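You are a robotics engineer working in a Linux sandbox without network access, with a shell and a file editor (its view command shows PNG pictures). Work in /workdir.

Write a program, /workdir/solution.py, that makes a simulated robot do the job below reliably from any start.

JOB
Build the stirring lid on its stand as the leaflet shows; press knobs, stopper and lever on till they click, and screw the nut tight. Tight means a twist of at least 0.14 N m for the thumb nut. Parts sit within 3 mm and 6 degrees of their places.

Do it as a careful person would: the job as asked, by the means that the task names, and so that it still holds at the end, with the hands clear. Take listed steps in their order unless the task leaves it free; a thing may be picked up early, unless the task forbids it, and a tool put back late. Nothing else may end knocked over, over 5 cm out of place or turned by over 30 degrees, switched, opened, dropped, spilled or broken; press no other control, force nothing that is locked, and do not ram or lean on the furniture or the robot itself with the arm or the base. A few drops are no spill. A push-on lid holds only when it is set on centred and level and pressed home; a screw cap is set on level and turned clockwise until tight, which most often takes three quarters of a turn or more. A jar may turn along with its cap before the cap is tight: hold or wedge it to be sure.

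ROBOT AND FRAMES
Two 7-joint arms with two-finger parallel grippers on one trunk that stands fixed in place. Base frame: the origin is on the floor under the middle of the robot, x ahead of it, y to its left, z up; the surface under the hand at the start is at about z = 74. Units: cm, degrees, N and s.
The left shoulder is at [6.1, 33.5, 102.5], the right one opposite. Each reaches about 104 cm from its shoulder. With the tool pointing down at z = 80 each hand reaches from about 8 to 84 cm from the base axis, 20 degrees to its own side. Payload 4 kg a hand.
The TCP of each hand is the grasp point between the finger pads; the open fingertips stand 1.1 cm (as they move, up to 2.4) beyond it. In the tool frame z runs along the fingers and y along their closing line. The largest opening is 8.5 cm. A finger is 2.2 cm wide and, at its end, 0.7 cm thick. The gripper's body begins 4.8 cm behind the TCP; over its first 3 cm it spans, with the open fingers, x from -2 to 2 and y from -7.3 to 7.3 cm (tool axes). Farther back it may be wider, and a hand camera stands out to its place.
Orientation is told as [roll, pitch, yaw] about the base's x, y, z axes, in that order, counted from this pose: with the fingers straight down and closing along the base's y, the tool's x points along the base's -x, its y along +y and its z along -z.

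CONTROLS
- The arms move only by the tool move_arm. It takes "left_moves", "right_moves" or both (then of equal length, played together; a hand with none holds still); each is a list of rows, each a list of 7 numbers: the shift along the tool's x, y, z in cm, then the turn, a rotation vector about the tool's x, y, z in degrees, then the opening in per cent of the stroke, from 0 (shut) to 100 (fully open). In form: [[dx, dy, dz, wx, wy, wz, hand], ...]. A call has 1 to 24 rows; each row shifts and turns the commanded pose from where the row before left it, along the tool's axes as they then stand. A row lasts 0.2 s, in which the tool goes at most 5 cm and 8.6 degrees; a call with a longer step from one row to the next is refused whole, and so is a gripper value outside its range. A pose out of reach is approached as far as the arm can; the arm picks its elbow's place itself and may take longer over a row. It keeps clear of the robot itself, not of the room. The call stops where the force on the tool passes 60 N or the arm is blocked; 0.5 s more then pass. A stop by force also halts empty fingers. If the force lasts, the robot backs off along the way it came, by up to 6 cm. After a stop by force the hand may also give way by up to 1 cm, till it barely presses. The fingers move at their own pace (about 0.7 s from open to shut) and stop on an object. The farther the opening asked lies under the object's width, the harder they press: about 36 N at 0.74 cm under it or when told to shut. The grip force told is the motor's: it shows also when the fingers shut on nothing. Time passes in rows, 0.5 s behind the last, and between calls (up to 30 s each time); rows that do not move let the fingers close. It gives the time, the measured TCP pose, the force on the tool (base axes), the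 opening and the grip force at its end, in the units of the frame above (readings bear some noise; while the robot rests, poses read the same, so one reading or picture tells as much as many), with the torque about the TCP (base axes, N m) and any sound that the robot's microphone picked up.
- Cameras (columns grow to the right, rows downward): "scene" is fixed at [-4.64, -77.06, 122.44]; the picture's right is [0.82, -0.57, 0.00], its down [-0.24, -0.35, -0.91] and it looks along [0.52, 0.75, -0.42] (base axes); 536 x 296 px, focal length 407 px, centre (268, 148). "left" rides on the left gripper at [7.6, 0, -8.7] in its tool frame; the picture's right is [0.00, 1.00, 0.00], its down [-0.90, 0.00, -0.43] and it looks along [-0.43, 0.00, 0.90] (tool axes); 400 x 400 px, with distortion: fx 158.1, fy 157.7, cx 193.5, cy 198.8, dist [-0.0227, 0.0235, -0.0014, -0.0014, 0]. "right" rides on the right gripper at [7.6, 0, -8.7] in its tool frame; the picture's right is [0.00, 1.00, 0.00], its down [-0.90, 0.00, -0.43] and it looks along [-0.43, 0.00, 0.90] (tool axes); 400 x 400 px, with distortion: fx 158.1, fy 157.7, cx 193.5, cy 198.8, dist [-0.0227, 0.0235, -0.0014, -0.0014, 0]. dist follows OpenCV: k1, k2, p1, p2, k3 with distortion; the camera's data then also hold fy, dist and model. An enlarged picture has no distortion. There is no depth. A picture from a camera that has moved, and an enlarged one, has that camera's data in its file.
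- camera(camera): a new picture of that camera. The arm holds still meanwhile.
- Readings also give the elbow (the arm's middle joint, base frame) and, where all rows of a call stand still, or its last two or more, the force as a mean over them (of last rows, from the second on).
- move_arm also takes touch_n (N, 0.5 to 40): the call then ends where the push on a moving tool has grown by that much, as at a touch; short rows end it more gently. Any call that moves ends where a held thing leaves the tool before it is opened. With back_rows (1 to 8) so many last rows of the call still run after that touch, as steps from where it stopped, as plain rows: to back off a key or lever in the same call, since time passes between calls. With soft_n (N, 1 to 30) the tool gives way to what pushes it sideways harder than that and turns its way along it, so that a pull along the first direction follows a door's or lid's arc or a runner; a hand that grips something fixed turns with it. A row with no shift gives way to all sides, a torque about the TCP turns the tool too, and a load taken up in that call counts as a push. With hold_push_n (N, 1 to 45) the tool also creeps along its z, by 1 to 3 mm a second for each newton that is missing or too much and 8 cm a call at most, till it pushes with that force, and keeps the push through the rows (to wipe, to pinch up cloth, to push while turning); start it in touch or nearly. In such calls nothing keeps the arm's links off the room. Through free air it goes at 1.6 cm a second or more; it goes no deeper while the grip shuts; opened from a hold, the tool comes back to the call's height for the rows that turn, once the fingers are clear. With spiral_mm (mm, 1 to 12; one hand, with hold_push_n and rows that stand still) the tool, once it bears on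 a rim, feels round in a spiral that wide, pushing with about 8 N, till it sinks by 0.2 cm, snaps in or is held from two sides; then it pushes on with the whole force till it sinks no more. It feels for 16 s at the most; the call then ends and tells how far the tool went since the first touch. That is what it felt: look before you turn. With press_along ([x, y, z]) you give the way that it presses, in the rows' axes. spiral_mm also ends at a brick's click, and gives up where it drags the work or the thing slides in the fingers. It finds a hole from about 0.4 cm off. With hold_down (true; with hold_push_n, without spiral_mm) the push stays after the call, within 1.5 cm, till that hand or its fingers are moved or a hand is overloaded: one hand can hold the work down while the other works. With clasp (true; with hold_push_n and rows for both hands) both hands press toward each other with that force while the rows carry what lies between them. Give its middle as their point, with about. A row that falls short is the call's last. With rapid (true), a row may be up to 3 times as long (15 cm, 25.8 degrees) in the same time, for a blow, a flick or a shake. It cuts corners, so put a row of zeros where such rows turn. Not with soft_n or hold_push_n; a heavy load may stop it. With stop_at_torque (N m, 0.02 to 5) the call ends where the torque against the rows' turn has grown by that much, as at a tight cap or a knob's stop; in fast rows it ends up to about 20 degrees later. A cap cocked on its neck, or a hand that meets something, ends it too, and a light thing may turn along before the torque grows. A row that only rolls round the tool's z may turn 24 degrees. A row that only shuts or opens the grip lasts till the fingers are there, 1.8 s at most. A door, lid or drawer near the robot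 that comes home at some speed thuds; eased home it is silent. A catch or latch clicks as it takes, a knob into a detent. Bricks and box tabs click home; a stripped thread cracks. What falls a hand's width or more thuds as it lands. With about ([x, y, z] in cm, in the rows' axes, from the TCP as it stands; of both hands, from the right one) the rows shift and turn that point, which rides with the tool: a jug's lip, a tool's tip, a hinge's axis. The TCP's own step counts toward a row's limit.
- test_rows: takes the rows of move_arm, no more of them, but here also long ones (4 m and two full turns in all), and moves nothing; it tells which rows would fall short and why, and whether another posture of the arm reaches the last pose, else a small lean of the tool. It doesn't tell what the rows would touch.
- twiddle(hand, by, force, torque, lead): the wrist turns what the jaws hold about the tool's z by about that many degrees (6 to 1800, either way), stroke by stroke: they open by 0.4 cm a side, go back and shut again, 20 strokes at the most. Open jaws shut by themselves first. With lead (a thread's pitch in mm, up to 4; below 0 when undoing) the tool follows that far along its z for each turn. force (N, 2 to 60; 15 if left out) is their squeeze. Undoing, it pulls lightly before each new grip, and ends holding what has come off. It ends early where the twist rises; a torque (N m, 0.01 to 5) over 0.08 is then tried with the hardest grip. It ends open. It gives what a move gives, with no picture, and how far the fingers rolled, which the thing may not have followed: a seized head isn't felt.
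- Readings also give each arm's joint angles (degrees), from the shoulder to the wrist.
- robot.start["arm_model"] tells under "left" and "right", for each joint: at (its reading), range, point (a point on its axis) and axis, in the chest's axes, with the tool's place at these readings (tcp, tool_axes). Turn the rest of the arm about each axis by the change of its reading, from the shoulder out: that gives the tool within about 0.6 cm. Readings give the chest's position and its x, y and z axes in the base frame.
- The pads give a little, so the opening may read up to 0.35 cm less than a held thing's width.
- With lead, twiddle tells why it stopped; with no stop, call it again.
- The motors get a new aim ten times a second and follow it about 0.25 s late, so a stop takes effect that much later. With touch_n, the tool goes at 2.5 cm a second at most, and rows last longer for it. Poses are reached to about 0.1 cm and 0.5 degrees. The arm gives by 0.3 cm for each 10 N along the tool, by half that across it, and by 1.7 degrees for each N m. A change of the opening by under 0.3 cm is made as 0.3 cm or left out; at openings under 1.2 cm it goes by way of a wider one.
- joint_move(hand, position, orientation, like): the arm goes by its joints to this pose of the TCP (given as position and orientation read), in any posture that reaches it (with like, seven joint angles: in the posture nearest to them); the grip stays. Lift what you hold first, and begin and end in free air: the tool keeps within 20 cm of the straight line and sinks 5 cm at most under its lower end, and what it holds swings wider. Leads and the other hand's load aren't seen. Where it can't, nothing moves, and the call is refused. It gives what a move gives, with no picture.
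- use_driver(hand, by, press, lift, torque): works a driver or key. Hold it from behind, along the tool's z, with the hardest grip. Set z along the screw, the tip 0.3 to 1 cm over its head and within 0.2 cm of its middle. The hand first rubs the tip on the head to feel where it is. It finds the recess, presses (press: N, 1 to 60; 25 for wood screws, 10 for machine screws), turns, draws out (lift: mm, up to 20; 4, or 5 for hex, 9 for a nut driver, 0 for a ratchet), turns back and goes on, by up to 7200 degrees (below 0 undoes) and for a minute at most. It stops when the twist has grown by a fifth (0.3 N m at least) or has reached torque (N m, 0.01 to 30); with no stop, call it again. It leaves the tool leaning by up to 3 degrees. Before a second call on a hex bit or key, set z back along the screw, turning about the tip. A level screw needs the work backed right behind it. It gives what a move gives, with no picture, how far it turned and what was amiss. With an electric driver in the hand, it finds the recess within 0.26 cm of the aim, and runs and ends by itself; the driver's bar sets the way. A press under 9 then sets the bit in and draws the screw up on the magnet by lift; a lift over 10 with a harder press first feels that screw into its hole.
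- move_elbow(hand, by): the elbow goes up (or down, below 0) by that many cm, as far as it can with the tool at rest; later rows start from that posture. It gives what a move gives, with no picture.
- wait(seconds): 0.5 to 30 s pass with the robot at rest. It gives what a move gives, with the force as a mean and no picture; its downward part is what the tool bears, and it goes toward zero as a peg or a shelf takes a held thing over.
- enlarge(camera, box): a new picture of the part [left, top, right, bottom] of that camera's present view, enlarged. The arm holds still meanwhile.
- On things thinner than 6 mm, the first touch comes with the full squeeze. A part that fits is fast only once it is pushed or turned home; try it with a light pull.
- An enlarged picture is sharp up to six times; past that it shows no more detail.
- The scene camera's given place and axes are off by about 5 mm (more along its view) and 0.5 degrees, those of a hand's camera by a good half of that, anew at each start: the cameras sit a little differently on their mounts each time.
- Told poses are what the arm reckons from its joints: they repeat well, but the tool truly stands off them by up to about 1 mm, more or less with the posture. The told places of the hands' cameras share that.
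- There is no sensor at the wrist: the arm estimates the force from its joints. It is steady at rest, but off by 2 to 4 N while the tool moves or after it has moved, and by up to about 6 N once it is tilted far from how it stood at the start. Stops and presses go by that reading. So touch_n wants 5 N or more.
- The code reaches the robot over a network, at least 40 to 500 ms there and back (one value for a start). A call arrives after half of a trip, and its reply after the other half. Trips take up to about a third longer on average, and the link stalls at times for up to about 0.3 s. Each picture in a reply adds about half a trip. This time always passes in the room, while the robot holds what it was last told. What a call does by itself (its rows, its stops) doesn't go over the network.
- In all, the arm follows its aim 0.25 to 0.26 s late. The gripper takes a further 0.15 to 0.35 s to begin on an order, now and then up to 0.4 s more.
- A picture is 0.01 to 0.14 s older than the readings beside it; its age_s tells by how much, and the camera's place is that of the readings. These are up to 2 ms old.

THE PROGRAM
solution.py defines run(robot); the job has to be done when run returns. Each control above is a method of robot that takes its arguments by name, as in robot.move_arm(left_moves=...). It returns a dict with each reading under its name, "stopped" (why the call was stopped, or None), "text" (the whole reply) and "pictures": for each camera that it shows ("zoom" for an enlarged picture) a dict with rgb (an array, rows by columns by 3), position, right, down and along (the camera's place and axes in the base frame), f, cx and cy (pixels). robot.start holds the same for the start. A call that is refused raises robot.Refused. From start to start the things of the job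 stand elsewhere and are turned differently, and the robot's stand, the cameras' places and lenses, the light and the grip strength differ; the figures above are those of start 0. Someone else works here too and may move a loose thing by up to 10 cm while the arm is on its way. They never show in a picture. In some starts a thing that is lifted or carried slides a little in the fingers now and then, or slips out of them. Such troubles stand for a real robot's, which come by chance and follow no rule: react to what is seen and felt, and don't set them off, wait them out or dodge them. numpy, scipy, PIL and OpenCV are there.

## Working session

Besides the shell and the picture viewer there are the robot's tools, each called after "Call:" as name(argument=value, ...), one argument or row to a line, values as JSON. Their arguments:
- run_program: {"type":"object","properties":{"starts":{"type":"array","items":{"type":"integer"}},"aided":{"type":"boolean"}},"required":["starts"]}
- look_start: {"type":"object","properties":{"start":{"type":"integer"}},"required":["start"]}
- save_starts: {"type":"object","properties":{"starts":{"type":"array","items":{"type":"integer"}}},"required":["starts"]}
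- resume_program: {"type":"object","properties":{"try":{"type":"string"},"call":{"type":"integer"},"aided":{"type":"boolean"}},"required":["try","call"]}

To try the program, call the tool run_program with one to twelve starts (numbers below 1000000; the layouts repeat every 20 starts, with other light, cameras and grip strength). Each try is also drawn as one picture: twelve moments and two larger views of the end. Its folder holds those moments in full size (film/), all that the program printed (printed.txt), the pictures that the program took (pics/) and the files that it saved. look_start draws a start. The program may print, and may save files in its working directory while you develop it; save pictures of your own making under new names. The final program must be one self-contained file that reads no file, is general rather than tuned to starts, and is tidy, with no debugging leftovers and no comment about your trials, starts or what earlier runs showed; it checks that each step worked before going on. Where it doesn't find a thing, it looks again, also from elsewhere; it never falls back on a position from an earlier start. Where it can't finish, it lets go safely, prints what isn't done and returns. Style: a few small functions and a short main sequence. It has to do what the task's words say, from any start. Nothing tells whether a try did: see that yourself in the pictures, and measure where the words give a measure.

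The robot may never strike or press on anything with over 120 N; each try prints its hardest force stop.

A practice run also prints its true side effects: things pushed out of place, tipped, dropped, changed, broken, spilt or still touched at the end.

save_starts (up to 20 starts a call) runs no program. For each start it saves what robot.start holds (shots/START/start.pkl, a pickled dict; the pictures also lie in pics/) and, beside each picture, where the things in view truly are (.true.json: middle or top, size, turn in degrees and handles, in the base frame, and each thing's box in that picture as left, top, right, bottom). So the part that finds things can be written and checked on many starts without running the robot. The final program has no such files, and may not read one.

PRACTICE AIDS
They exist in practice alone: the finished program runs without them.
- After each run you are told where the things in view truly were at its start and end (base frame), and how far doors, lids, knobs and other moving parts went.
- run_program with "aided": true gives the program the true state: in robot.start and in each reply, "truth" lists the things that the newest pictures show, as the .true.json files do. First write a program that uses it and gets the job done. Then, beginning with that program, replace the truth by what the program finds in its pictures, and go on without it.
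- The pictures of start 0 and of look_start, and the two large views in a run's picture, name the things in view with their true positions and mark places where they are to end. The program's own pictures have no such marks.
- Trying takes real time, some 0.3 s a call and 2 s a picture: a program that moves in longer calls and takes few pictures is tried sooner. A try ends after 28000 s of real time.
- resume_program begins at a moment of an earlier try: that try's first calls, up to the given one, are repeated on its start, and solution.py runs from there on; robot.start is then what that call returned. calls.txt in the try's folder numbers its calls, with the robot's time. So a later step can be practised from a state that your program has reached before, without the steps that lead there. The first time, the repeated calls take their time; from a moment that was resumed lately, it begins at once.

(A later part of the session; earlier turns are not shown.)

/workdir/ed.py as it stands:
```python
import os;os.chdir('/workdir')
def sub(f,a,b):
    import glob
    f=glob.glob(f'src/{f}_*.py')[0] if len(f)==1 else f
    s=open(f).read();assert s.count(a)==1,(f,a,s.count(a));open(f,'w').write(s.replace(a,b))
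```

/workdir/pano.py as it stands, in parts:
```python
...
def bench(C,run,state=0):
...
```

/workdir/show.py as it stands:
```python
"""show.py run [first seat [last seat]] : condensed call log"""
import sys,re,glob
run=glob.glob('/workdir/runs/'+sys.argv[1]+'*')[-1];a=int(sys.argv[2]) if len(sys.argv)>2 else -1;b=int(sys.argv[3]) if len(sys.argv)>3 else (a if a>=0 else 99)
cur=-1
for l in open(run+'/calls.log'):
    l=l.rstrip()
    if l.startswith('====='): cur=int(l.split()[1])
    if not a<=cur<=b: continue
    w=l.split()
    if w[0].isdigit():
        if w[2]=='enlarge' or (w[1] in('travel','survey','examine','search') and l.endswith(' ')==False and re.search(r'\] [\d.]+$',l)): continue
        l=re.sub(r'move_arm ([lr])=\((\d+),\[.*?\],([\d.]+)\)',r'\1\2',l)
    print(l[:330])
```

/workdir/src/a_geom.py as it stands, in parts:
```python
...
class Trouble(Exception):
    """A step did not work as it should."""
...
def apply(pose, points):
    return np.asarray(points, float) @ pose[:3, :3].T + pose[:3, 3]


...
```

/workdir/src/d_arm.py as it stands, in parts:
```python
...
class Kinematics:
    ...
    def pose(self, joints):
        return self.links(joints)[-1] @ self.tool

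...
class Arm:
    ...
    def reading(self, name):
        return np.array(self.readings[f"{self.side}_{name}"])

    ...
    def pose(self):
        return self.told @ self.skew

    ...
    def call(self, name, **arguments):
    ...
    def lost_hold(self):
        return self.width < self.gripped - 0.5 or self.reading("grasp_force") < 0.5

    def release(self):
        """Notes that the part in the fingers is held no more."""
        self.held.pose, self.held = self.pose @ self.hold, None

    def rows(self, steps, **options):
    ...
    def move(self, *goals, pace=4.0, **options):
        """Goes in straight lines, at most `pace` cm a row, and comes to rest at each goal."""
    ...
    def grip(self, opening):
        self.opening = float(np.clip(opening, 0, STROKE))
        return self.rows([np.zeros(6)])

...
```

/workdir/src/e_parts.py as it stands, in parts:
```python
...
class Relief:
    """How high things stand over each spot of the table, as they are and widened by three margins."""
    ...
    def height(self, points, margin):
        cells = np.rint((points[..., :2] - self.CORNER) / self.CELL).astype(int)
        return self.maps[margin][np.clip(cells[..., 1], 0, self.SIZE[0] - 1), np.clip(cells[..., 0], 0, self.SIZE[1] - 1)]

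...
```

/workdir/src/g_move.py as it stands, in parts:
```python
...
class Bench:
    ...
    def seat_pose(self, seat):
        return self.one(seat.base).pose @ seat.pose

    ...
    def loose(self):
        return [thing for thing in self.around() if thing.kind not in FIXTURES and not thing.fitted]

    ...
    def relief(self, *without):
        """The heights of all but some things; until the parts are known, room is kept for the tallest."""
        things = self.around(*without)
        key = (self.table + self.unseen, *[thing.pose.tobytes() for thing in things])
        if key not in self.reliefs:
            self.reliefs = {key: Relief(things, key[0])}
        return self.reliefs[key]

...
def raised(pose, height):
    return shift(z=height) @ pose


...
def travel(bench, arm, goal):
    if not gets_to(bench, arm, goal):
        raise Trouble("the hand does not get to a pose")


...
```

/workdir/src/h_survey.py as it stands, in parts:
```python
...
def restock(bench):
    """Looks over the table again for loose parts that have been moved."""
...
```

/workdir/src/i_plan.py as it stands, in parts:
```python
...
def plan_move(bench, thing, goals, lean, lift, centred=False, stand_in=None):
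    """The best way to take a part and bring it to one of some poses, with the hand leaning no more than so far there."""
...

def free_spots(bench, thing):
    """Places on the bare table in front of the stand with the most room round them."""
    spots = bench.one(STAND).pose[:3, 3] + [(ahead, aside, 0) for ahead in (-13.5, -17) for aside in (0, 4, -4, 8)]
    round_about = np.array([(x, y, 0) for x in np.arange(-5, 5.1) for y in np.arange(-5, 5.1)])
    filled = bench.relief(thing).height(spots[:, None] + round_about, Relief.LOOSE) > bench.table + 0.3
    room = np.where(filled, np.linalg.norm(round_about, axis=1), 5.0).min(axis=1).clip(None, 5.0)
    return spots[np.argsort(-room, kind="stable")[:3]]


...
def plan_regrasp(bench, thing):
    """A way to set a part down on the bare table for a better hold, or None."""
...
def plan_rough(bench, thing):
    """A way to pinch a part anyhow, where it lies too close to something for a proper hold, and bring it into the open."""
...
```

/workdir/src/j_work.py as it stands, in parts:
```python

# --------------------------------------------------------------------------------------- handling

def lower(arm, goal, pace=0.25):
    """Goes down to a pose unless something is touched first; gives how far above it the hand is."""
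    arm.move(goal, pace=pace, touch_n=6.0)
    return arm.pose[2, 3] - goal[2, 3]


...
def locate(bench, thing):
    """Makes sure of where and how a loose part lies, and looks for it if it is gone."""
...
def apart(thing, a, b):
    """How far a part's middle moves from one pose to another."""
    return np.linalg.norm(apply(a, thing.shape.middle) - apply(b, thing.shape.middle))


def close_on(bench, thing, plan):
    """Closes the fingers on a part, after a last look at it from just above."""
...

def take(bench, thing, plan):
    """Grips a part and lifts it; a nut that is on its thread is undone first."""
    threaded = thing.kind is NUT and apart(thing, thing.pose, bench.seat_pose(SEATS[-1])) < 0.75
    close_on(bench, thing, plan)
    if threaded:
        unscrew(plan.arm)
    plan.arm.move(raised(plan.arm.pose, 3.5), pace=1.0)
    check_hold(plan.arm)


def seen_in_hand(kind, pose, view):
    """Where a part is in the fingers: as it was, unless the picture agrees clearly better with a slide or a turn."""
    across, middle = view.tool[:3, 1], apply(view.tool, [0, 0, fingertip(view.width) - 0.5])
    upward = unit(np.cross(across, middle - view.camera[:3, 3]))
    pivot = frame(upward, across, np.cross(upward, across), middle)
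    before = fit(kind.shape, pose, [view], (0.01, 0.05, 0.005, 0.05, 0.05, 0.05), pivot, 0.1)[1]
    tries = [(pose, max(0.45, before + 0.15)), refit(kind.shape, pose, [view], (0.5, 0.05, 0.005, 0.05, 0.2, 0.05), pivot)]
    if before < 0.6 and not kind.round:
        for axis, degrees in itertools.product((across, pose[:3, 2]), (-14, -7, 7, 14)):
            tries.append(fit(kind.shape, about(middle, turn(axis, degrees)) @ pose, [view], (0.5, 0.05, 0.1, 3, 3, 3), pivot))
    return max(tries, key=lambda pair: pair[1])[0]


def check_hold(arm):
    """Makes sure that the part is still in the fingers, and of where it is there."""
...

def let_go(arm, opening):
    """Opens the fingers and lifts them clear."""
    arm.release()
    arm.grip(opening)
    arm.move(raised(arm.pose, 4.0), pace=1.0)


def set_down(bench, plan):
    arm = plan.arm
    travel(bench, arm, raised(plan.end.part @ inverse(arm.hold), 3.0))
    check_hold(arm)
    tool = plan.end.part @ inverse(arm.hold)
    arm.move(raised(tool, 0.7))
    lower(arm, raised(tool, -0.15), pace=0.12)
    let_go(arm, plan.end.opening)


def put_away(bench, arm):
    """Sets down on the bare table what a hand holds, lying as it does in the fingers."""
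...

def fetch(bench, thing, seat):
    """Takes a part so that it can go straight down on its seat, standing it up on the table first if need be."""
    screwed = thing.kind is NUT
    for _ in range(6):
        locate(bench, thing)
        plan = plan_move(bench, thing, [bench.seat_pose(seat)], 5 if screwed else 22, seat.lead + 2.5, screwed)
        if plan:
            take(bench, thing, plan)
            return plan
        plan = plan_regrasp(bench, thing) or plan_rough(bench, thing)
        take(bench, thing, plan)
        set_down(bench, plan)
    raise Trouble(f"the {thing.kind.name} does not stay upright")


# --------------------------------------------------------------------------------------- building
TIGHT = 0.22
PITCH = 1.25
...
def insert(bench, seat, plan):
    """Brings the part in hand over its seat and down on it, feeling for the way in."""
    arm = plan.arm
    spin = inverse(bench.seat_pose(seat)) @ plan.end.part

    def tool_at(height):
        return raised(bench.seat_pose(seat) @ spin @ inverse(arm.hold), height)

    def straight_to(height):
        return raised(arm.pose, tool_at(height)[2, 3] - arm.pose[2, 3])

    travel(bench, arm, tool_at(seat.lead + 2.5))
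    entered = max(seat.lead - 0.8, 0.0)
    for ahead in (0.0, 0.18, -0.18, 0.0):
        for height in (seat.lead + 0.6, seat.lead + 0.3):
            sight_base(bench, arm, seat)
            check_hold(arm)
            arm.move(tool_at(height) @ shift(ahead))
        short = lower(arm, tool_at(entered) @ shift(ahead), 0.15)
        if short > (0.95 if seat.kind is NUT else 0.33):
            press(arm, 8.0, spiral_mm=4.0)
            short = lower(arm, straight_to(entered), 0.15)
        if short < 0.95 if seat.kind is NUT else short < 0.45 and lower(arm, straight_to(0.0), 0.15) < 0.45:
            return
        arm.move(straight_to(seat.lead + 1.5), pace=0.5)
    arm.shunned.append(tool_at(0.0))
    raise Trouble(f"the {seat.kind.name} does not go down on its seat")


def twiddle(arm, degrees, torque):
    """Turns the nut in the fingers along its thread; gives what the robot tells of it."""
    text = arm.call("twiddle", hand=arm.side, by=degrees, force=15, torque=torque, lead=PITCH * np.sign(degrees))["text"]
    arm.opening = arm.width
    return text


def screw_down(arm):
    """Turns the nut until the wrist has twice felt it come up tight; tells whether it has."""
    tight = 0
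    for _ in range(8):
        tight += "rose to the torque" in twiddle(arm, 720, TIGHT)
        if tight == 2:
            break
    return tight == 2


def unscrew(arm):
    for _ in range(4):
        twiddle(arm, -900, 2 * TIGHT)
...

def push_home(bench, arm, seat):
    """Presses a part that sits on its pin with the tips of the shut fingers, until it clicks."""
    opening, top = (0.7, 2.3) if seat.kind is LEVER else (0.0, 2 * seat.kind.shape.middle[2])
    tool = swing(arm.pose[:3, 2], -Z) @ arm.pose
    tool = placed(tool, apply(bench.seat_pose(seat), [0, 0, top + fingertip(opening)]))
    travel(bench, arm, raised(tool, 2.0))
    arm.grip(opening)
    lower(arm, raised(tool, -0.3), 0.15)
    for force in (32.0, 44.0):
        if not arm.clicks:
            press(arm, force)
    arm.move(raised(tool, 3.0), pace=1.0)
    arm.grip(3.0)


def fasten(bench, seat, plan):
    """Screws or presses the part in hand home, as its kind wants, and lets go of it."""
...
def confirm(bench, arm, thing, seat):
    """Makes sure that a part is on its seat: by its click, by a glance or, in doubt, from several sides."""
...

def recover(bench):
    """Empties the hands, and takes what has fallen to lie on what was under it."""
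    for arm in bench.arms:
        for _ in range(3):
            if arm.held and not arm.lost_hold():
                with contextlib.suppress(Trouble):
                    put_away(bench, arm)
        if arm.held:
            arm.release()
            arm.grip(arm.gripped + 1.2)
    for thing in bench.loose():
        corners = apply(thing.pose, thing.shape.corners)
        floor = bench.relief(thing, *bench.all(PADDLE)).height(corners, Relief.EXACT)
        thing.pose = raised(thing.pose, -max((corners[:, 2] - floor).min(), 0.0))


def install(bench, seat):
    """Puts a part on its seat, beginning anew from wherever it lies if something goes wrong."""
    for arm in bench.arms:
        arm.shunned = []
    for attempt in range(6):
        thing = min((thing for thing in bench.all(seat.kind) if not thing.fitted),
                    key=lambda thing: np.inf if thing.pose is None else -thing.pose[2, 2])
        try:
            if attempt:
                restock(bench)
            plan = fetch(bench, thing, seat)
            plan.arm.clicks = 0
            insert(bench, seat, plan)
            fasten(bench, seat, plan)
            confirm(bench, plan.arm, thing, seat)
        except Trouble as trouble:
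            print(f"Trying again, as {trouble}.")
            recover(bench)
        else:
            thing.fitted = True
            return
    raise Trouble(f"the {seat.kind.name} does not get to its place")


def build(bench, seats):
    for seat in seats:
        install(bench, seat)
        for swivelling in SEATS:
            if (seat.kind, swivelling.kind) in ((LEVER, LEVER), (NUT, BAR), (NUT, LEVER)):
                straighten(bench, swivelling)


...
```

Call:
resume_program(
  try="022_start3",
  call=1036,
  aided=true,
)

```text
start 3: the program ran to its end; ended at 1959 s after 65 calls; force stops 0; side effects: none; picture: runs/023_start3/film.png
truly, at the start (base frame, cm): stirring paddle middle [50.3, 24.7, 81.9], turned -87.0 degrees; pouring lid middle [35.6, 21.1, 76.6], turned -174.0 degrees; spout shutter middle [47.8, -23.2, 76.4], turned 14.0 degrees; short spring middle [48.7, -19.5, 75.8], turned -133.0 degrees; link frame middle [49.8, 35.5, 76.3], turned -87.0 degrees; shaft seal middle [33.2, -16.4, 75.6], turned -96.0 degrees; long spring middle [43.1, -16.7, 76.1], turned -179.0 degrees; thrust washer middle [47.4, -12.7, 76.1], turned -90.0 degrees; drive bar middle [52.4, -15.0, 75.7], turned -90.0 degrees; clamp knob middle [36.2, -21.9, 75.9], turned 3.0 degrees; clamp knob middle [47.9, -16.4, 75.9], turned -5.0 degrees; clamp knob middle [38.1, -26.8, 75.9], turned -64.0 degrees; clamp knob middle [40.4, -10.7, 75.9], turned -83.0 degrees; vent stopper middle [38.6, -31.6, 75.8], turned 154.0 degrees; thumb lever middle [52.4, -26.0, 76.7], turned -90.0 degrees; thumb nut middle [45.7, -32.7, 75.4], turned 176.0 degrees
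truly, at the end (base frame, cm): stirring paddle middle [47.8, 3.9, 81.8], turned 115.0 degrees; pouring lid middle [45.5, 5.3, 82.9], turned 150.0 degrees; spout shutter middle [51.3, 1.9, 84.5], turned -30.0 degrees; short spring middle [39.9, 8.5, 84.0], turned 114.0 degrees; link frame middle [47.6, 4.1, 85.4], turned 150.0 degrees; shaft seal middle [47.8, 3.9, 84.0], turned 176.0 degrees; long spring middle [47.8, 3.9, 85.3], turned 56.0 degrees; thrust washer middle [47.8, 3.9, 86.4], turned -144.0 degrees; drive bar middle [47.8, 3.9, 87.1], turned 94.0 degrees; clamp knob middle [52.3, 5.8, 83.8], turned 57.0 degrees; clamp knob middle [47.1, 8.7, 83.8], turned 64.0 degrees; clamp knob middle [48.6, -0.8, 83.8], turned -15.0 degrees; clamp knob middle [43.4, 2.1, 83.8], turned 81.0 degrees; vent stopper middle [46.1, 0.8, 83.9], turned 142.0 degrees; thumb lever middle [41.7, 7.4, 84.3], turned 151.0 degrees; thumb nut middle [47.8, 3.9, 88.5], turned 52.0 degrees
The lever stands askew.
```

```bash
cd /workdir && python3 show.py 023_start3 15 15 | cut -c1-330 | head -50
```

```text
===== 15
   recognise thumb nut 0.85 [47.74  3.97 88.39] t180.0 y-178.4 ERR [-0.16 -0.03 -0.11] true t0 y-152
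   hole_shows -0.32
   plan_move l 0.1 w2.4 pick(0.0 tilt 0 yaw -178 o3.6) place(0.0 tilt 0 yaw -179 o3.6) end tilt 0
1043 close_on l1 -> [40.87,-0.07,95.4] [0.1,-0.1,135.0] [-0.9,0.1,-0.1] 3.59
   refit thumb nut 0.73 [47.66  3.97 88.39] t0.0 y5.0 moved [-0.08 -0.    0.  ] ERR [-0.24 -0.03 -0.11] true t0 y-152
1046 close_on l2 -> [47.6,3.99,92.7] [-0.1,0.2,-178.5] [-0.7,-1.2,0.0] 3.59
1047 close_on l12 touch_n=6.0 -> [47.66,3.95,90.17] [0.3,-0.1,-178.5] [-0.1,-0.1,0.3] 3.59
   lower 0.01
1048 close_on l1 -> [47.66,3.95,90.18] [0.3,-0.1,-178.5] [-0.2,-0.1,0.6] 2.37
1049 unscrew twiddle hand=left by=-900 force=15 torque=0.44 lead=-1.25 -> [47.78,4.11,90.63] [-0.2,0.0,-8.3] [-0.3,-0.7,-1.9] 2.37 it has come off its thread and is still held fingers rolled: -170.0 strokes: 2
1050 unscrew l1 -> [47.78,4.1,90.64] [-0.2,0.0,-8.3] [-0.2,-0.7,-1.8] 2.37
1051 take l5 -> [47.78,4.08,94.19] [-0.2,0.0,-8.3] [-0.8,0.3,-3.1] 2.37
   seen_in_hand thumb nut [47.78  4.07 92.4 ] t0.3 y171.7 moved [0. 0. 0.] ERR [-0.02 -0.03 -0.2 ] true t1 y19
   SLIDE thumb nut tool [ 0.2  -0.    0.05] world [ 0.2   0.01 -0.05] tilt 1 true t2 y-151 w2.37
   fit lid 0.39 [47.72  1.28 82.85] t0.0 y-87.6 moved [-0.15 -0.07  0.  ] ERR [ 2.12 -4.02 -1.45] true t2 y148
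   seen_in_hand thumb nut [47.86  3.96 91.76] t0.3 y0.7 moved [0. 0. 0.] ERR [-0.24 -0.04 -0.14] true t2 y-152
1059 insert l2 -> [47.77,3.94,92.32] [0.1,0.1,-177.7] [-1.1,-0.2,9.5] 2.37
   fit lid 0.54 [47.79  1.3  82.85] t0.0 y-87.2 moved [0.07 0.01 0.  ] ERR [ 2.29 -4.   -0.35] true t2 y149
   seen_in_hand thumb nut [47.77  3.94 90.53] t0.1 y2.3 moved [0. 0. 0.] ERR [-0.23 -0.06 -0.17] true t2 y-150
1062 insert l2 -> [47.88,3.85,92.28] [0.3,0.7,-177.1] [-0.3,1.0,20.7] 2.37
1063 insert l15 touch_n=6.0 -> [47.89,3.87,92.12] [0.0,0.6,-177.2] [-1.6,-1.0,-0.9] 2.37 stopped in row 5 (left hand): the force on the tool changed by as much as was asked; the commanded pose now lies on the row's line, as far along as the tool got
   SLIDE thumb nut tool [ 0.02 -0.02 -0.27] world [0.02 0.02 0.27] tilt 1 true t3 y-145 w2.37
   lower 1.84
1064 insert l3 hold_push_n=8.0 press_along=[-0.010439306186280813,0.0016177802591082944,0.9999442002798866] spiral_mm=4.0 -> [47.59,3.79,89.99] [-0.2,-0.4,-177.3] [-1.3,-0.4,-1.3] 2.33 stopped in row 3 (left hand): it sank and bears again, or is held from two sides; the commanded pose is now the measured one the left tool went s
1065 insert l3 touch_n=6.0 -> [47.57,3.78,90.32] [-0.2,-0.4,-177.3] [-1.5,-0.5,-2.1] 2.33
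   lower 0.04
1066 screw_down twiddle hand=left by=720 force=15 torque=0.22 lead=1.25 -> [47.7,3.79,90.35] [0.8,0.1,76.1] [-0.7,-1.0,0.1] 3.59 the twist at the wrist rose to the torque asked for fingers rolled: 151.0 strokes: 3
1067 screw_down twiddle hand=left by=720 force=15 torque=0.22 lead=1.25 -> [47.7,3.81,90.37] [0.4,0.0,62.5] [0.1,-0.5,-1.2] 3.66 the twist at the wrist rose to the torque asked for fingers rolled: 9.0 strokes: 2
1068 let_go l1 -> [47.7,3.81,90.37] [0.4,0.0,62.5] [0.1,-0.4,-1.2] 3.66
1069 let_go l5 -> [47.62,3.86,94.42] [0.4,0.0,62.5] [-1.1,-1.1,-0.9] 3.66
   fit lid 0.36 [47.89  1.39 82.85] t0.0 y-86.3 moved [0.1  0.09 0.  ] ERR [ 2.29 -3.91 -0.05] true t0 y150
   refit thumb nut 0.81 [47.82  4.09 88.39] t0.0 y-86.3 moved [0.1  0.06 0.  ] ERR [-0.08  0.09 -0.11] true t0 y54
1072 straighten joint_move hand=left -> [53.52,9.45,93.17] [0.0,0.0,15.2] [-1.2,0.0,-0.1] 3.66
1073 straighten l2 -> [53.43,9.36,93.16] [0.0,0.0,14.7] [-1.4,-0.1,-0.2] 3.66
1075 straighten l5 -> [44.6,0.68,93.57] [0.1,-0.2,30.1] [-0.7,0.2,-0.3] 3.66
1077 straighten l5 -> [52.69,-9.95,93.09] [0.2,0.0,30.0] [-0.7,-0.3,-0.7] 3.66
1079 straighten joint_move hand=left -> [53.38,16.21,95.49] [-0.2,-0.2,15.1] [-1.4,-1.2,-0.4] 3.66
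1080 straighten l2 -> [53.38,16.21,95.4] [0.2,0.1,15.1] [-1.1,-0.6,-0.6] 3.66
1082 straighten l5 -> [44.66,7.83,95.93] [0.2,0.0,29.8] [-2.0,-0.1,-0.1] 3.66
1084 straighten l5 -> [52.58,-2.58,95.39] [0.3,0.2,29.8] [-1.2,0.9,-0.7] 3.66
   plan_move l 0.9 w6.0 pick(0.0 tilt 0 yaw 62 o7.2) place(0.0 tilt 0 yaw 4 o7.2) end tilt 180
1086 close_on l1 -> [52.58,-2.54,95.42] [0.2,0.2,29.8] [-1.3,0.6,-0.8] 7.29
   refit drive bar 0.98 [47.75  3.99 87.05] t180.0 y-28.6 moved [ 0.01  0.06 -0.  ] ERR [-0.05 -0.01 -0.05] true t0 y152
1089 close_on l2 -> [47.78,3.99,90.99] [-0.1,0.0,61.4] [0.4,-1.0,0.0] 7.29
1090 close_on l11 touch_n=6.0 -> [47.84,4.01,88.58] [0.4,0.0,61.5] [-1.4,-0.4,0.7] 7.29
   lower 0.03
1091 close_on l1 -> [47.85,4.0,88.63] [0.4,0.0,61.5] [-1.5,-0.2,0.7] 5.99
1092 straighten l9 -> [47.72,3.85,88.65] [0.5,-0.1,3.6] [-1.1,-0.7,-1.4] 5.99
1093 let_go l1 -> [47.72,3.84,88.66] [0.5,-0.2,3.6] [-1.2,-0.7,-1.4] 7.22
```

View /workdir/runs/023_start3/film.png

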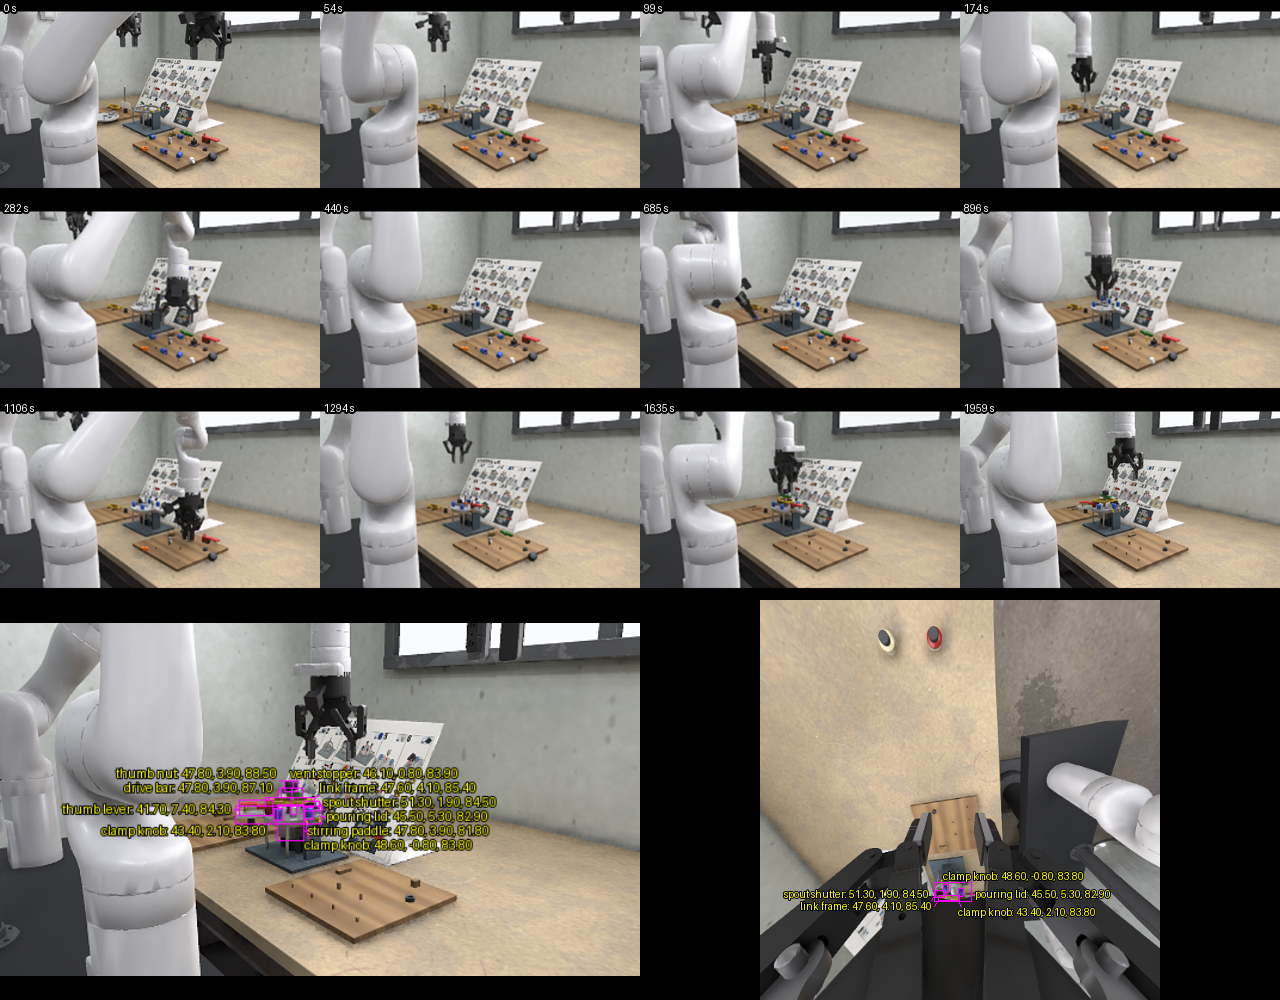

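```bash
cd /workdir && cat > e1.py <<'E'
from ed import sub
import re
s=open('src/j_work.py').read()
def cut(a,b,new):
    global s
    i=s.index(a);j=s.index(b,i) if b else len(s);s=s[:i]+new+s[j:]
cut('def take(','def seen_in_hand','''def take(bench, thing, plan):
    close_on(bench, thing, plan)
    plan.arm.move(raised(plan.arm.pose, 3.5), pace=1.0)
    check_hold(plan.arm)


''')
cut('def let_go(','def set_down','''def let_go(arm, opening):
    """Opens the fingers and lifts them clear."""
    arm.release()
    arm.grip(opening)
    arm.move(raised(arm.pose, 4.0), pace=1.0)


''')
cut('def fetch(','# ---------------------------------------------------------------------------------------','''def fetch(bench, thing, seat):
    """Takes a part so that it can go straight down on its seat, standing it up on the table first if need be."""
    for _ in range(6):
        plan = plan_seating(bench, thing, seat)
        if plan:
            take(bench, thing, plan)
            return plan
        plan = plan_regrasp(bench, thing) or plan_rough(bench, thing)
        take(bench, thing, plan)
        set_down(bench, plan)
        locate(bench, thing)
    raise Trouble(f"the {thing.kind.name} does not stay upright")


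''')
cut('def twiddle(','def push_home','''def screw_down(arm):
    """Turns the nut until the wrist has twice felt it come up tight; tells whether it has."""
    tight = 0
    for _ in range(8):
        reply = arm.call("twiddle", hand=arm.side, by=720, force=15, torque=TIGHT, lead=PITCH)
        tight += "rose to the torque" in reply["text"]
        if tight == 2:
            break
    return tight == 2


''')
cut('def recover(','def build(','''def recover(bench):
    """Empties the hands, and takes what has fallen to lie on what was under it."""
    for arm in bench.arms:
        for _ in range(3):
            if arm.held and not arm.lost_hold():
                with contextlib.suppress(Trouble):
                    put_away(bench, arm)
        if arm.reading("grasp_force") > 0.5 or arm.held:
            arm.release()
            arm.grip(max(arm.width, arm.gripped) + 1.2)
    for thing in bench.loose():
        corners = apply(thing.pose, thing.shape.corners)
        floor = bench.relief(thing, *bench.all(PADDLE)).height(corners, Relief.EXACT)
        thing.pose = raised(thing.pose, -max((corners[:, 2] - floor).min(), 0.0))


def mount(bench, thing, seat):
    """Brings a part to its seat and fastens it; one that is there already is not lifted again."""
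    locate(bench, thing)
    away = apart(thing, thing.pose, bench.seat_pose(seat))
    if away < 0.3 and not seat.click and seat.kind is not NUT:
        return
    plan = away < 0.65 and seat.kind is NUT and plan_seating(bench, thing, seat)
    if plan:
        close_on(bench, thing, plan)
    else:
        plan = fetch(bench, thing, seat)
        insert(bench, seat, plan)
    fasten(bench, seat, plan)
    confirm(bench, plan.arm, thing, seat)


def install(bench, seat):
    """Mounts a part, beginning anew from wherever it lies if something goes wrong."""
    for arm in bench.arms:
        arm.shunned = []
    for attempt in range(6):
        thing = min((thing for thing in bench.all(seat.kind) if not thing.fitted),
                    key=lambda thing: np.inf if thing.pose is None else -thing.pose[2, 2])
        try:
            if attempt:
                restock(bench)
            mount(bench, thing, seat)
        except Trouble as trouble:
            print(f"Trying again, as {trouble}.")
            recover(bench)
        else:
            thing.fitted = True
            return
    raise Trouble(f"the {seat.kind.name} does not get to its place")


''')
open('src/j_work.py','w').write(s)
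sub('j','''    arm = plan.arm
    tight = seat.kind''','''    arm = plan.arm
    arm.release()
    tight = seat.kind''')
sub('d','''        """Notes that the part in the fingers is held no more."""
        self.held.pose, self.held = self.pose @ self.hold, None
''','''        """Notes that the part in the fingers stays where it now is."""
        if self.held:
            self.held.pose, self.held = self.pose @ self.hold, None
''')
sub('j','''    travel(bench, arm, tool_at(seat.lead + 2.5))
    entered = max(seat.lead - 0.8, 0.0)
''','''    travel(bench, arm, tool_at(seat.lead + 2.5))
    entered, arm.clicks = max(seat.lead - 0.8, 0.0), 0
''')
sub('j','''        if short < 0.95 if seat.kind is NUT else short < 0.45 and lower(arm, straight_to(0.0), 0.15) < 0.45:
            return
''','''        if short < 0.45 and seat.kind is not NUT:
            short = lower(arm, straight_to(0.0), 0.15)
        if short < (0.95 if seat.kind is NUT else 0.45) or (seat.click and arm.clicks):
            return
''')
sub('i','''def free_spots(''','''def plan_seating(bench, thing, seat):
    """A way to take a part as it lies straight to its seat, or None; the nut is held on the hand's own axis."""
    screwed = thing.kind is NUT
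    return plan_move(bench, thing, [bench.seat_pose(seat)], 5 if screwed else 22, seat.lead + 2.5, screwed)


def free_spots(''')
E
python3 e1.py; python3 show.py 022_start16 4 4 | cut -c1-220 | head -50;  python3 show.py 022_start16 9 9 | cut -c1-250 | head -70
```

```text
===== 4 knob
   recognise knob 0.61 [ 35.5  -28.37  74.75] t90.0 y153.9 ERR [0.1  0.03 0.05] true t90 y-115
   hole_shows 0.00
   hole_shows -0.15
   plan_move r 4.7 w1.9 pick(2.1 tilt 0 yaw -116 o2.5) place(0.6 tilt 30 yaw -75 o3.1) end tilt 90
323 close_on r1 -> [38.27,-36.64,80.37] [0.0,-14.9,-165.3] [-2.8,-0.2,-1.1] 2.67
   refit knob 0.84 [ 35.4  -28.34  74.75] t90.0 y64.4 moved [-0.11  0.03 -0.  ] ERR [-0.    0.06  0.05] true t90 y-115
327 close_on r2 -> [35.23,-28.62,79.55] [-0.6,-0.3,-116.0] [-2.6,0.1,-0.1] 2.67
328 close_on r11 touch_n=6.0 -> [35.23,-28.59,77.1] [-0.1,0.1,-116.0] [-1.1,0.2,-0.3] 2.67
   lower 0.02
329 close_on r1 -> [35.31,-28.63,77.11] [-0.1,0.1,-116.0] [-0.5,0.2,-0.1] 1.96
330 take r5 -> [35.22,-28.66,80.61] [-0.1,0.1,-116.0] [-1.7,-0.4,-1.0] 1.96
   seen_in_hand knob [ 35.36 -28.39  78.25] t90.2 y64.2 moved [0. 0. 0.] ERR [ 0.06  0.01 -0.05] true t91 y-117
   seen_in_hand knob [29.48  8.92 77.74] t90.0 y105.1 moved [0. 0. 0.] ERR [ 0.08  0.02 -0.06] true t91 y-93
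338 set_down r2 -> [29.29,9.85,77.66] [-0.1,-30.0,-75.2] [-1.8,-0.8,0.6] 1.96
339 set_down r9 touch_n=6.0 -> [29.27,9.94,76.92] [-0.1,-30.1,-75.2] [-2.4,0.7,4.9] 1.96
   lower 0.13
340 let_go r1 -> [29.27,9.93,76.8] [-0.1,-30.1,-75.2] [-1.8,0.5,1.2] 3.16
341 let_go r6 -> [29.26,9.89,80.83] [-0.1,-30.0,-75.2] [-2.1,-0.9,-0.7] 3.16
   recognise knob 0.62 [29.76  8.65 74.75] t90.0 y-133.6 ERR [0.16 0.05 0.05] true t90 y-74
   hole_shows 0.00
   hole_shows 0.00
   hole_shows -0.15
   plan_move l 4.8 w1.5 pick(2.8 tilt 60 yaw -163 o2.7) place(0.6 tilt 30 yaw 45 o2.7) end tilt 0
364 close_on l1 -> [21.73,13.11,80.33] [-0.1,-15.0,60.5] [3.0,-1.3,0.5] 2.67
   TROUBLE travel the hand does not get to a pose
368 restock joint_move hand=left -> [40.47,35.64,107.53] [2.4,-1.4,90.3] [0.1,-1.4,-1.1] 2.67
369 restock joint_move hand=left -> [40.59,24.97,105.2] [0.3,0.0,0.2] [-0.6,-2.2,0.0] 2.67
370 restock l2 -> [40.63,24.94,105.27] [-0.2,0.0,-0.2] [0.6,-2.0,-0.3] 2.67
377 restock joint_move hand=left -> [40.61,40.98,105.25] [-0.1,0.1,0.0] [1.1,-1.8,-2.2] 2.67
378 restock l2 -> [40.6,40.95,105.24] [-0.1,0.1,0.0] [-0.3,-1.6,-1.3] 2.67
385 restock l9 -> [37.93,45.98,112.06] [0.1,-0.3,60.0] [0.9,-2.0,-0.4] 2.67
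386 restock joint_move hand=right -> [45.33,-28.06,103.78] [0.0,-4.1,-90.3] [-2.2,-1.1,0.0] 3.16
387 restock joint_move hand=right -> [40.61,-6.97,95.28] [-0.2,0.0,0.1] [-0.2,-0.8,-1.1] 3.16
388 restock r2 -> [40.59,-7.01,95.27] [-0.1,0.0,-0.4] [-0.3,-2.4,-0.5] 3.16
395 restock joint_move hand=right -> [40.62,-23.08,95.29] [0.1,-0.1,0.2] [-0.4,0.2,-0.7] 3.16
396 restock r2 -> [40.58,-23.02,95.19] [-0.3,0.1,-0.3] [0.2,0.3,-0.4] 3.16
   recognise knob 0.65 [29.71  8.61 74.75] t90.0 y-163.9 ERR [0.11 0.01 0.05] true t90 y-74
   hole_shows 0.00
   hole_shows 0.00
   hole_shows -0.15
   plan_move l 4.9 w1.5 pick(0.7 tilt 30 yaw 16 o2.7) place(2.7 tilt 60 yaw -120 o2.7) end tilt 0
421 close_on l1 -> [21.67,13.33,80.39] [-0.3,-15.1,60.5] [1.5,-1.1,-0.2] 2.67
   refit knob 0.71 [29.6   8.64 74.75] t90.0 y-165.0 moved [-0.11  0.03 -0.  ] ERR [-0.    0.04  0.05] true t90 y-74
425 close_on l2 -> [28.36,8.28,79.34] [0.0,-29.8,16.0] [0.4,-2.0,1.7] 2.67
426 close_on l12 touch_n=6.0 -> [28.32,8.23,76.74] [-0.4,-30.1,16.3] [1.4,-2.1,0.0] 2.67
   lower -0.05
427 close_on l1 -> [28.32,8.24,76.73] [-0.4,-30.1,16.3] [1.3,-2.1,-0.1] 1.48
428 take l5 -> [28.24,8.19,80.31] [-0.5,-30.1,16.3] [0.5,-2.1,-0.8] 1.48
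   seen_in_hand knob [29.57  8.66 78.46] t90.1 y-65.0 moved [0.03 0.11 0.13] ERR [0.07 0.06 0.06] true t90 y-74
===== 9 lever
   recognise lever 0.82 [ 48.19 -18.03  76.04] t89.7 y-32.9 ERR [-0.01 -0.03 -0.06] true t90 y-33
   plan_move r 9.8 w6.6 pick(3.9 tilt 60 yaw -118 o7.8) place(2.4 tilt 31 yaw 66 o7.8) end tilt 10
766 close_on r1 -> [53.71,-30.59,84.97] [-0.3,-0.2,-15.2] [-0.9,-0.7,-0.5] 7.8
   refit lever 0.93 [ 48.16 -18.04  76.04] t89.7 y-32.8 moved [-0.03 -0.02 -0.  ] ERR [-0.04 -0.04 -0.06] true t90 y-33
772 close_on r2 -> [47.29,-19.43,79.88] [4.4,59.7,-119.1] [2.1,0.6,1.8] 7.8
773 close_on r12 touch_n=6.0 -> [47.11,-19.45,77.36] [4.4,59.7,-119.2] [2.6,0.7,0.8] 7.8
   lower 0.01
774 close_on r1 -> [47.09,-19.43,77.39] [5.0,59.7,-118.3] [2.1,0.0,0.6] 6.59
775 take r5 -> [47.07,-19.4,80.86] [5.0,59.7,-118.4] [1.6,0.6,-1.6] 6.12
   seen_in_hand lever [ 48.2  -17.36  79.5 ] t89.9 y-36.6 moved [ 0.14  0.61 -0.  ] ERR [ 0.    0.04 -0.1 ] true t90 y-38
778 travel joint_move hand=right REFUSED it found no way there; nothing moved
779 travel r22 -> [45.44,-16.86,90.87] [-16.7,58.5,-147.6] [2.1,0.2,-0.3] 6.12  right hand out of reach, approached as far as the arm can: row 3 (row 3: joint 4 at its end (1 is at the shoulder); short by 1.6 cm and 8.0 degrees)
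786 travel joint_move hand=right -> [39.5,-45.68,110.9] [2.8,4.9,45.5] [-0.5,-0.5,-1.0] 1.92 stopped (right hand): the held thing left the tool; the commanded pose is now the measured one heard: thud
   TROUBLE travel the lever slipped in the fingers
787 recover r1 -> [39.55,-45.66,110.9] [3.0,4.9,45.4] [0.2,0.2,-0.7] 7.84
788 restock joint_move hand=left -> [40.52,35.66,107.62] [2.8,-0.5,70.4] [0.1,-1.9,-1.1] 2.24
789 restock joint_move hand=left -> [40.57,24.9,105.21] [-0.1,0.0,-0.2] [1.3,-1.3,0.1] 2.24
790 restock l2 -> [40.67,25.0,105.32] [-0.1,0.0,0.4] [-0.5,-1.5,0.6] 2.24
797 restock joint_move hand=left -> [40.62,41.02,105.24] [-0.2,0.2,0.2] [-0.6,-0.9,-0.9] 2.24
798 restock l2 -> [40.58,40.9,105.27] [0.3,-0.1,-0.3] [-0.7,-2.1,-0.9] 2.24
805 restock l9 -> [38.0,46.02,111.96] [-0.1,0.0,60.4] [1.0,-1.9,-0.7] 2.24
806 restock joint_move hand=right -> [44.73,-34.36,105.79] [3.7,-1.6,149.9] [-0.9,-2.4,0.2] 7.84
807 restock joint_move hand=right -> [45.14,-20.77,100.62] [-0.4,-1.9,-105.2] [0.0,-1.0,-0.1] 7.84
808 restock joint_move hand=right -> [40.6,-7.04,95.21] [0.0,0.0,-0.1] [0.1,-2.5,-1.1] 7.84
809 restock r2 -> [40.62,-7.05,95.34] [0.0,0.0,-0.2] [0.3,-1.7,-1.7] 7.84
816 restock r5 -> [40.53,-23.11,95.24] [-0.2,-0.1,-0.3] [-0.9,1.9,-0.5] 7.84
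   recognise lever 0.90 [ 39.69 -43.52  74.84] t90.0 y-9.5 ERR [ 0.09 -0.12 -0.06] true t90 y-8
   recognise lever 0.83 [ 39.64 -43.44  74.84] t90.2 y-7.9 ERR [ 0.04 -0.04 -0.06] true t90 y-8
   plan_move r 8.3 w6.6 pick(2.6 tilt 60 yaw 77 o7.8) place(2.3 tilt 31 yaw -66 o7.8) end tilt 10
832 close_on r1 -> [44.55,-50.28,83.73] [-0.2,0.4,29.4] [-0.2,0.4,-0.7] 7.84
   refit lever 0.92 [ 39.67 -43.42  74.84] t90.2 y-7.7 moved [0.03 0.01 0.  ] ERR [ 0.07 -0.02 -0.06] true t90 y-8
837 close_on r2 -> [39.83,-41.78,78.69] [-6.0,59.6,77.3] [-2.4,-0.3,0.9] 7.84
838 close_on r12 touch_n=6.0 -> [39.84,-41.7,76.18] [-7.0,60.1,76.5] [-1.1,-0.8,1.8] 7.84
   lower 0.04
839 close_on r1 -> [39.85,-41.68,76.2] [-6.8,60.3,76.7] [-1.9,0.1,3.8] 6.59
840 take r5 -> [39.83,-41.75,79.65] [-6.5,60.4,76.9] [-1.8,-0.8,-0.4] 6.59
   seen_in_hand lever [ 39.66 -43.5   78.3 ] t90.5 y-7.5 moved [0. 0. 0.] ERR [ 0.06  0.   -0.1 ] true t90 y-8
   seen_in_hand lever [29.58  8.93 78.15] t9.9 y-150.0 moved [0. 0. 0.] ERR [ 0.08  0.03 -0.05] true t10 y-150
847 set_down r2 -> [28.56,9.94,77.48] [11.3,-29.6,-66.0] [-0.5,-1.3,0.3] 6.59
848 set_down r8 touch_n=6.0 -> [28.48,10.03,76.84] [11.8,-29.4,-66.2] [-1.6,-2.3,0.9] 6.59
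   lower 0.13
849 let_go r1 -> [28.48,10.02,76.72] [11.8,-29.4,-66.2] [-1.6,-1.1,0.2] 7.88
850 let_go r5 -> [28.58,9.99,80.74] [11.8,-29.4,-66.3] [-0.6,-1.6,-1.7] 7.88
   recognise lever 0.91 [29.28  8.88 74.78] t20.3 y-150.3 ERR [ 0.08 -0.02 -0.02] true t20 y-150
   plan_move l 0.9 w1.6 pick(0.4 tilt 20 yaw 30 o2.8) place(0.2 tilt 0 yaw 89 o2.8) end tilt 0
863 close_on l1 -> [34.31,2.24,84.01] [0.3,-0.1,30.0] [0.0,-2.0,-0.2] 2.84
   refit lever 0.94 [29.33  8.95 74.78] t20.3 y-150.2 moved [0.05 0.07 0.  ] ERR [ 0.13  0.05 -0.02] true t20 y-150
867 close_on l2 -> [30.87,9.83,79.75] [0.1,-20.3,29.8] [0.2,-2.7,2.0] 2.84
868 close_on l11 touch_n=6.0 -> [30.79,9.83,77.3] [0.1,-20.3,29.8] [1.5,-1.5,0.2] 2.84
   lower 0.02
869 close_on l1 -> [30.79,9.83,77.3] [0.1,-20.3,29.8] [1.5,-1.5,0.3] 1.6
870 take l5 -> [30.76,9.78,80.79] [0.1,-20.3,29.8] [0.7,-1.8,-0.3] 1.6
   seen_in_hand lever [29.77  9.21 76.82] t46.7 y-147.8 moved [ 0.49  0.27 -1.44] ERR [-0.13 -0.09  0.42] true t51 y-150
   SLIDE lever tool [ 0.03  0.03 -0.03] world [-0.05  0.01  0.02] tilt -26 true t51 y-150 w1.60
   fit lid 0.51 [43.02  6.39 82.84] t0.0 y-90.5 moved [ 0.01 -0.08  0.  ] ERR [ 0.02 -0.01 -0.06] true t0 y-91
   seen_in_hand lever [42.92  1.83 87.65] t4.4 y-91.9 moved [-0.02 -0.22 -0.35] ERR [0.02 0.03 0.05] true t5 y-92
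878 insert l2 -> [43.04,5.96,88.02] [-1.9,29.8,88.1] [-0.1,-2.1,0.2] 1.6
   SLIDE lever tool [ 0.04 -0.01  0.03] world [ 0.01 -0.05 -0.  ] tilt -4 true t1 y-91 w1.60
   fit lid 0.35 [43.03  6.36 82.84] t0.0 y-90.5 moved [ 0.01 -0.03  0.  ] ERR [ 0.03 -0.04 -0.06] true t0 y-91
   seen_in_hand lever [43.03  1.94 86.02] t0.2 y-90.6 moved [0. 0. 0.] ERR [0.03 0.04 0.02] true t1 y-91
881 insert l2 -> [43.03,5.97,87.69] [-1.9,29.8,88.1] [1.0,-1.2,0.8] 1.6
882 insert l9 touch_n=6.0 -> [42.91,5.88,86.63] [-1.5,30.2,88.2] [-1.5,-1.4,-1.0] 1.6
   lower 0.01
883 insert l4 touch_n=6.0 -> [42.92,5.85,86.47] [-1.8,30.4,88.0] [-0.7,-0.2,4.3] 1.6
   lower 0.25
884 let_go l1 -> [42.9,5.84,86.47] [-1.9,30.4,88.0] [-0.1,-0.8,0.3] 2.84
885 let_go l6 -> [42.86,5.86,90.21] [-1.9,30.4,88.0] [0.3,-2.5,0.9] 2.84
889 push_home l1 -> [42.97,4.4,89.51] [-0.1,-0.3,88.4] [-1.3,-2.1,0.6] 0.71
890 push_home l17 touch_n=6.0 -> [43.04,4.41,87.57] [0.1,0.0,88.7] [-0.4,-0.6,2.4] 0.71 stopped in row 15 (left hand): the force on the tool changed by as much as was asked; the commanded pose now lies on the row's line, as far along as the tool got
```

```bash
cd /workdir && R=runs/022_start16; grep -E "^(36[2-8]|77[5-9]|78[0-6]) " $R/calls.log | cut -c1-260; grep -E "^(36[2-8]|77[5-9]|78[0-6]) " $R/more.log | cut -c1-200; echo; grep -c "REFUSED" runs/022*/calls.log; grep -h "REFUSED\|out of reach" runs/022*/calls.log | cut -c1-250
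```

```text
362 examine move_arm l=(2,[-0.04,-0.02,0.01,-0.19,0.02,-0.22],40.0) -> [21.73,13.11,80.33] [-0.1,-15.0,60.0] [2.2,-4.2,0.8] 3.4 
363 examine enlarge camera=left box=[71,163,137,229] 0.4s
364 close_on move_arm l=(1,[0.0,0.0,0.0,0.0,0.0,0.0],31.8) -> [21.73,13.11,80.33] [-0.1,-15.0,60.5] [3.0,-1.3,0.5] 2.67 
365 travel joint_move hand=left -> [39.45,27.43,94.01] [-9.1,-12.9,127.7] [0.1,-0.2,-1.0] 2.67 
366 travel joint_move hand=left -> [37.94,46.06,111.98] [-0.1,0.2,-179.8] [0.1,-0.8,-0.6] 2.67 
367 travel move_arm l=(2,[0.06,0.06,0.02,-0.14,-0.18,0.18],31.8) -> [38.04,45.95,111.91] [0.3,-0.2,179.7] [1.9,-0.9,0.1] 2.67 
368 restock joint_move hand=left -> [40.47,35.64,107.53] [2.4,-1.4,90.3] [0.1,-1.4,-1.1] 2.67 
775 take move_arm r=(5,[3.02,0.15,-1.76,0.0,0.0,0.0],0.0) -> [47.07,-19.4,80.86] [5.0,59.7,-118.4] [1.6,0.6,-1.6] 6.12 
776 check_hold enlarge camera=right box=[148,177,249,278] 0.4s
777 travel move_arm r=(4,[9.5,0.48,-5.53,0.0,0.0,0.0],0.0) -> [47.18,-19.44,91.89] [5.0,59.7,-118.5] [1.1,1.2,-0.3] 6.12 
778 travel joint_move hand=right REFUSED it found no way there; nothing moved
779 travel move_arm r=(22,[-24.33,-4.64,9.55,-42.68,5.35,161.92],0.0) -> [45.44,-16.86,90.87] [-16.7,58.5,-147.6] [2.1,0.2,-0.3] 6.12  right hand out of reach, approached as far as the arm can: row 3 (row 3: joint 4 at its end (1 is at the shoulder); short by 
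780 travel joint_move hand=right -> [54.34,-17.07,105.43] [73.9,50.3,-51.3] [0.9,-0.5,0.0] 6.12 
781 travel joint_move hand=right -> [50.21,-16.14,111.45] [75.7,8.6,-22.8] [2.4,0.4,0.4] 6.12 
782 travel joint_move hand=right -> [43.68,-24.91,108.03] [42.8,-12.4,4.6] [1.3,-0.9,-1.2] 6.12 
783 travel joint_move hand=right -> [37.98,-46.05,111.94] [0.0,0.0,20.1] [-0.2,0.8,-1.3] 6.12 
784 travel move_arm r=(2,[-0.04,0.04,-0.02,0.25,0.01,0.38],0.0) -> [38.06,-45.94,111.93] [0.0,0.0,19.6] [-0.8,-0.9,-1.7] 6.12 
785 travel move_arm r=(2,[0.0,0.0,-1.5,0.0,0.0,0.0],0.0) -> [37.99,-45.92,113.45] [0.0,0.0,19.6] [0.0,-1.2,-1.6] 6.12 
786 travel joint_move hand=right -> [39.5,-45.68,110.9] [2.8,4.9,45.5] [-0.5,-0.5,-1.0] 1.92 stopped (right hand): the held thing left the tool; the commanded pose is now the measured one heard: thud
362 583.4 0.3s [0.58, 0.43, 0.22] 0.1 [50.1, 29.1, -21.1, 133.5, 39.2, 35.6, 15.0]
364 586.0 0.6s [0.25, 0.57, 0.2] 0.0 [50.0, 29.1, -21.1, 133.4, 39.0, 35.7, 14.8]
365 589.3 0.8s [0.13, 0.08, 0.16] 0.0 [14.4, 16.5, -9.9, 111.2, 19.4, 61.2, 18.6]
366 591.7 0.7s [0.24, -0.03, 0.02] 0.0 [-16.5, 3.9, 6.5, 88.9, -0.4, 87.0, 22.8]
367 592.6 0.3s [0.18, 0.3, 0.06] 0.0 [-16.5, 4.3, 6.5, 88.6, -0.7, 87.4, 23.3]
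368 597.6 1.2s [0.28, 0.17, 0.08] 0.0 [-22.6, 7.9, -22.4, 93.3, 4.5, 81.9, 89.2]
775 1214.2 1.0s [0.44, -0.18, -0.08] 30.6 [-28.0, 55.4, -12.6, 137.9, -114.6, 54.1, -158.9]
777 1217.8 1.6s [0.16, -0.07, -0.14] 31.4 [-54.6, 44.5, -51.5, 137.2, -109.7, 25.0, -175.1]
779 1219.5 0.9s [0.31, -0.1, 0.13] 31.2 [-51.0, 49.5, -56.8, 144.9, -149.6, 29.3, -152.1]
780 1222.3 1.2s [0.43, -0.2, 0.16] 30.9 [-51.9, 38.0, -51.4, 130.9, -111.2, 44.3, -149.9]
781 1225.1 1.2s [0.23, -0.12, 0.4] 30.8 [-54.6, 28.1, -49.1, 116.5, -72.2, 57.2, -147.6]
782 1227.8 1.1s [0.55, -0.07, -0.06] 31.2 [-54.9, 16.3, -42.8, 102.6, -34.8, 72.8, -144.7]
783 1230.4 1.2s [-0.08, 0.08, -0.15] 31.0 [-53.4, 6.2, -35.0, 87.7, 3.6, 87.2, -141.5]
784 1231.4 0.4s [0.2, -0.05, -0.25] 31.0 [-53.3, 6.2, -35.0, 87.6, 3.6, 87.2, -142.2]
785 1232.8 0.6s [0.29, 0.03, -0.02] 31.0 [-53.0, 6.0, -34.8, 85.0, 3.4, 90.0, -142.0]
786 1234.9 0.9s [0.04, 0.04, -0.07] 1.3 [-45.7, 12.1, -34.8, 83.8, 9.4, 91.2, -123.6]

runs/022_start14/calls.log:4
runs/022_start16/calls.log:3
runs/022_start18/calls.log:0
runs/022_start3/calls.log:0
runs/022_start5/calls.log:1
runs/022_start6/calls.log:0
183 travel joint_move hand=left REFUSED it found no way there; nothing moved
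257 travel joint_move hand=right REFUSED it found no way there; nothing moved
408 travel joint_move hand=right REFUSED it found no way there; nothing moved
583 travel joint_move hand=right REFUSED it found no way there; nothing moved
259 travel joint_move hand=right REFUSED it found no way there; nothing moved
529 travel joint_move hand=right REFUSED it found no way there; nothing moved
778 travel joint_move hand=right REFUSED it found no way there; nothing moved
779 travel move_arm r=(22,[-24.33,-4.64,9.55,-42.68,5.35,161.92],0.0) -> [45.44,-16.86,90.87] [-16.7,58.5,-147.6] [2.1,0.2,-0.3] 6.12  right hand out of reach, approached as far as the arm can: row 3 (row 3: joint 4 at its end (1 is at the shoulder);
299 travel joint_move hand=right REFUSED it found no way there; nothing moved
```

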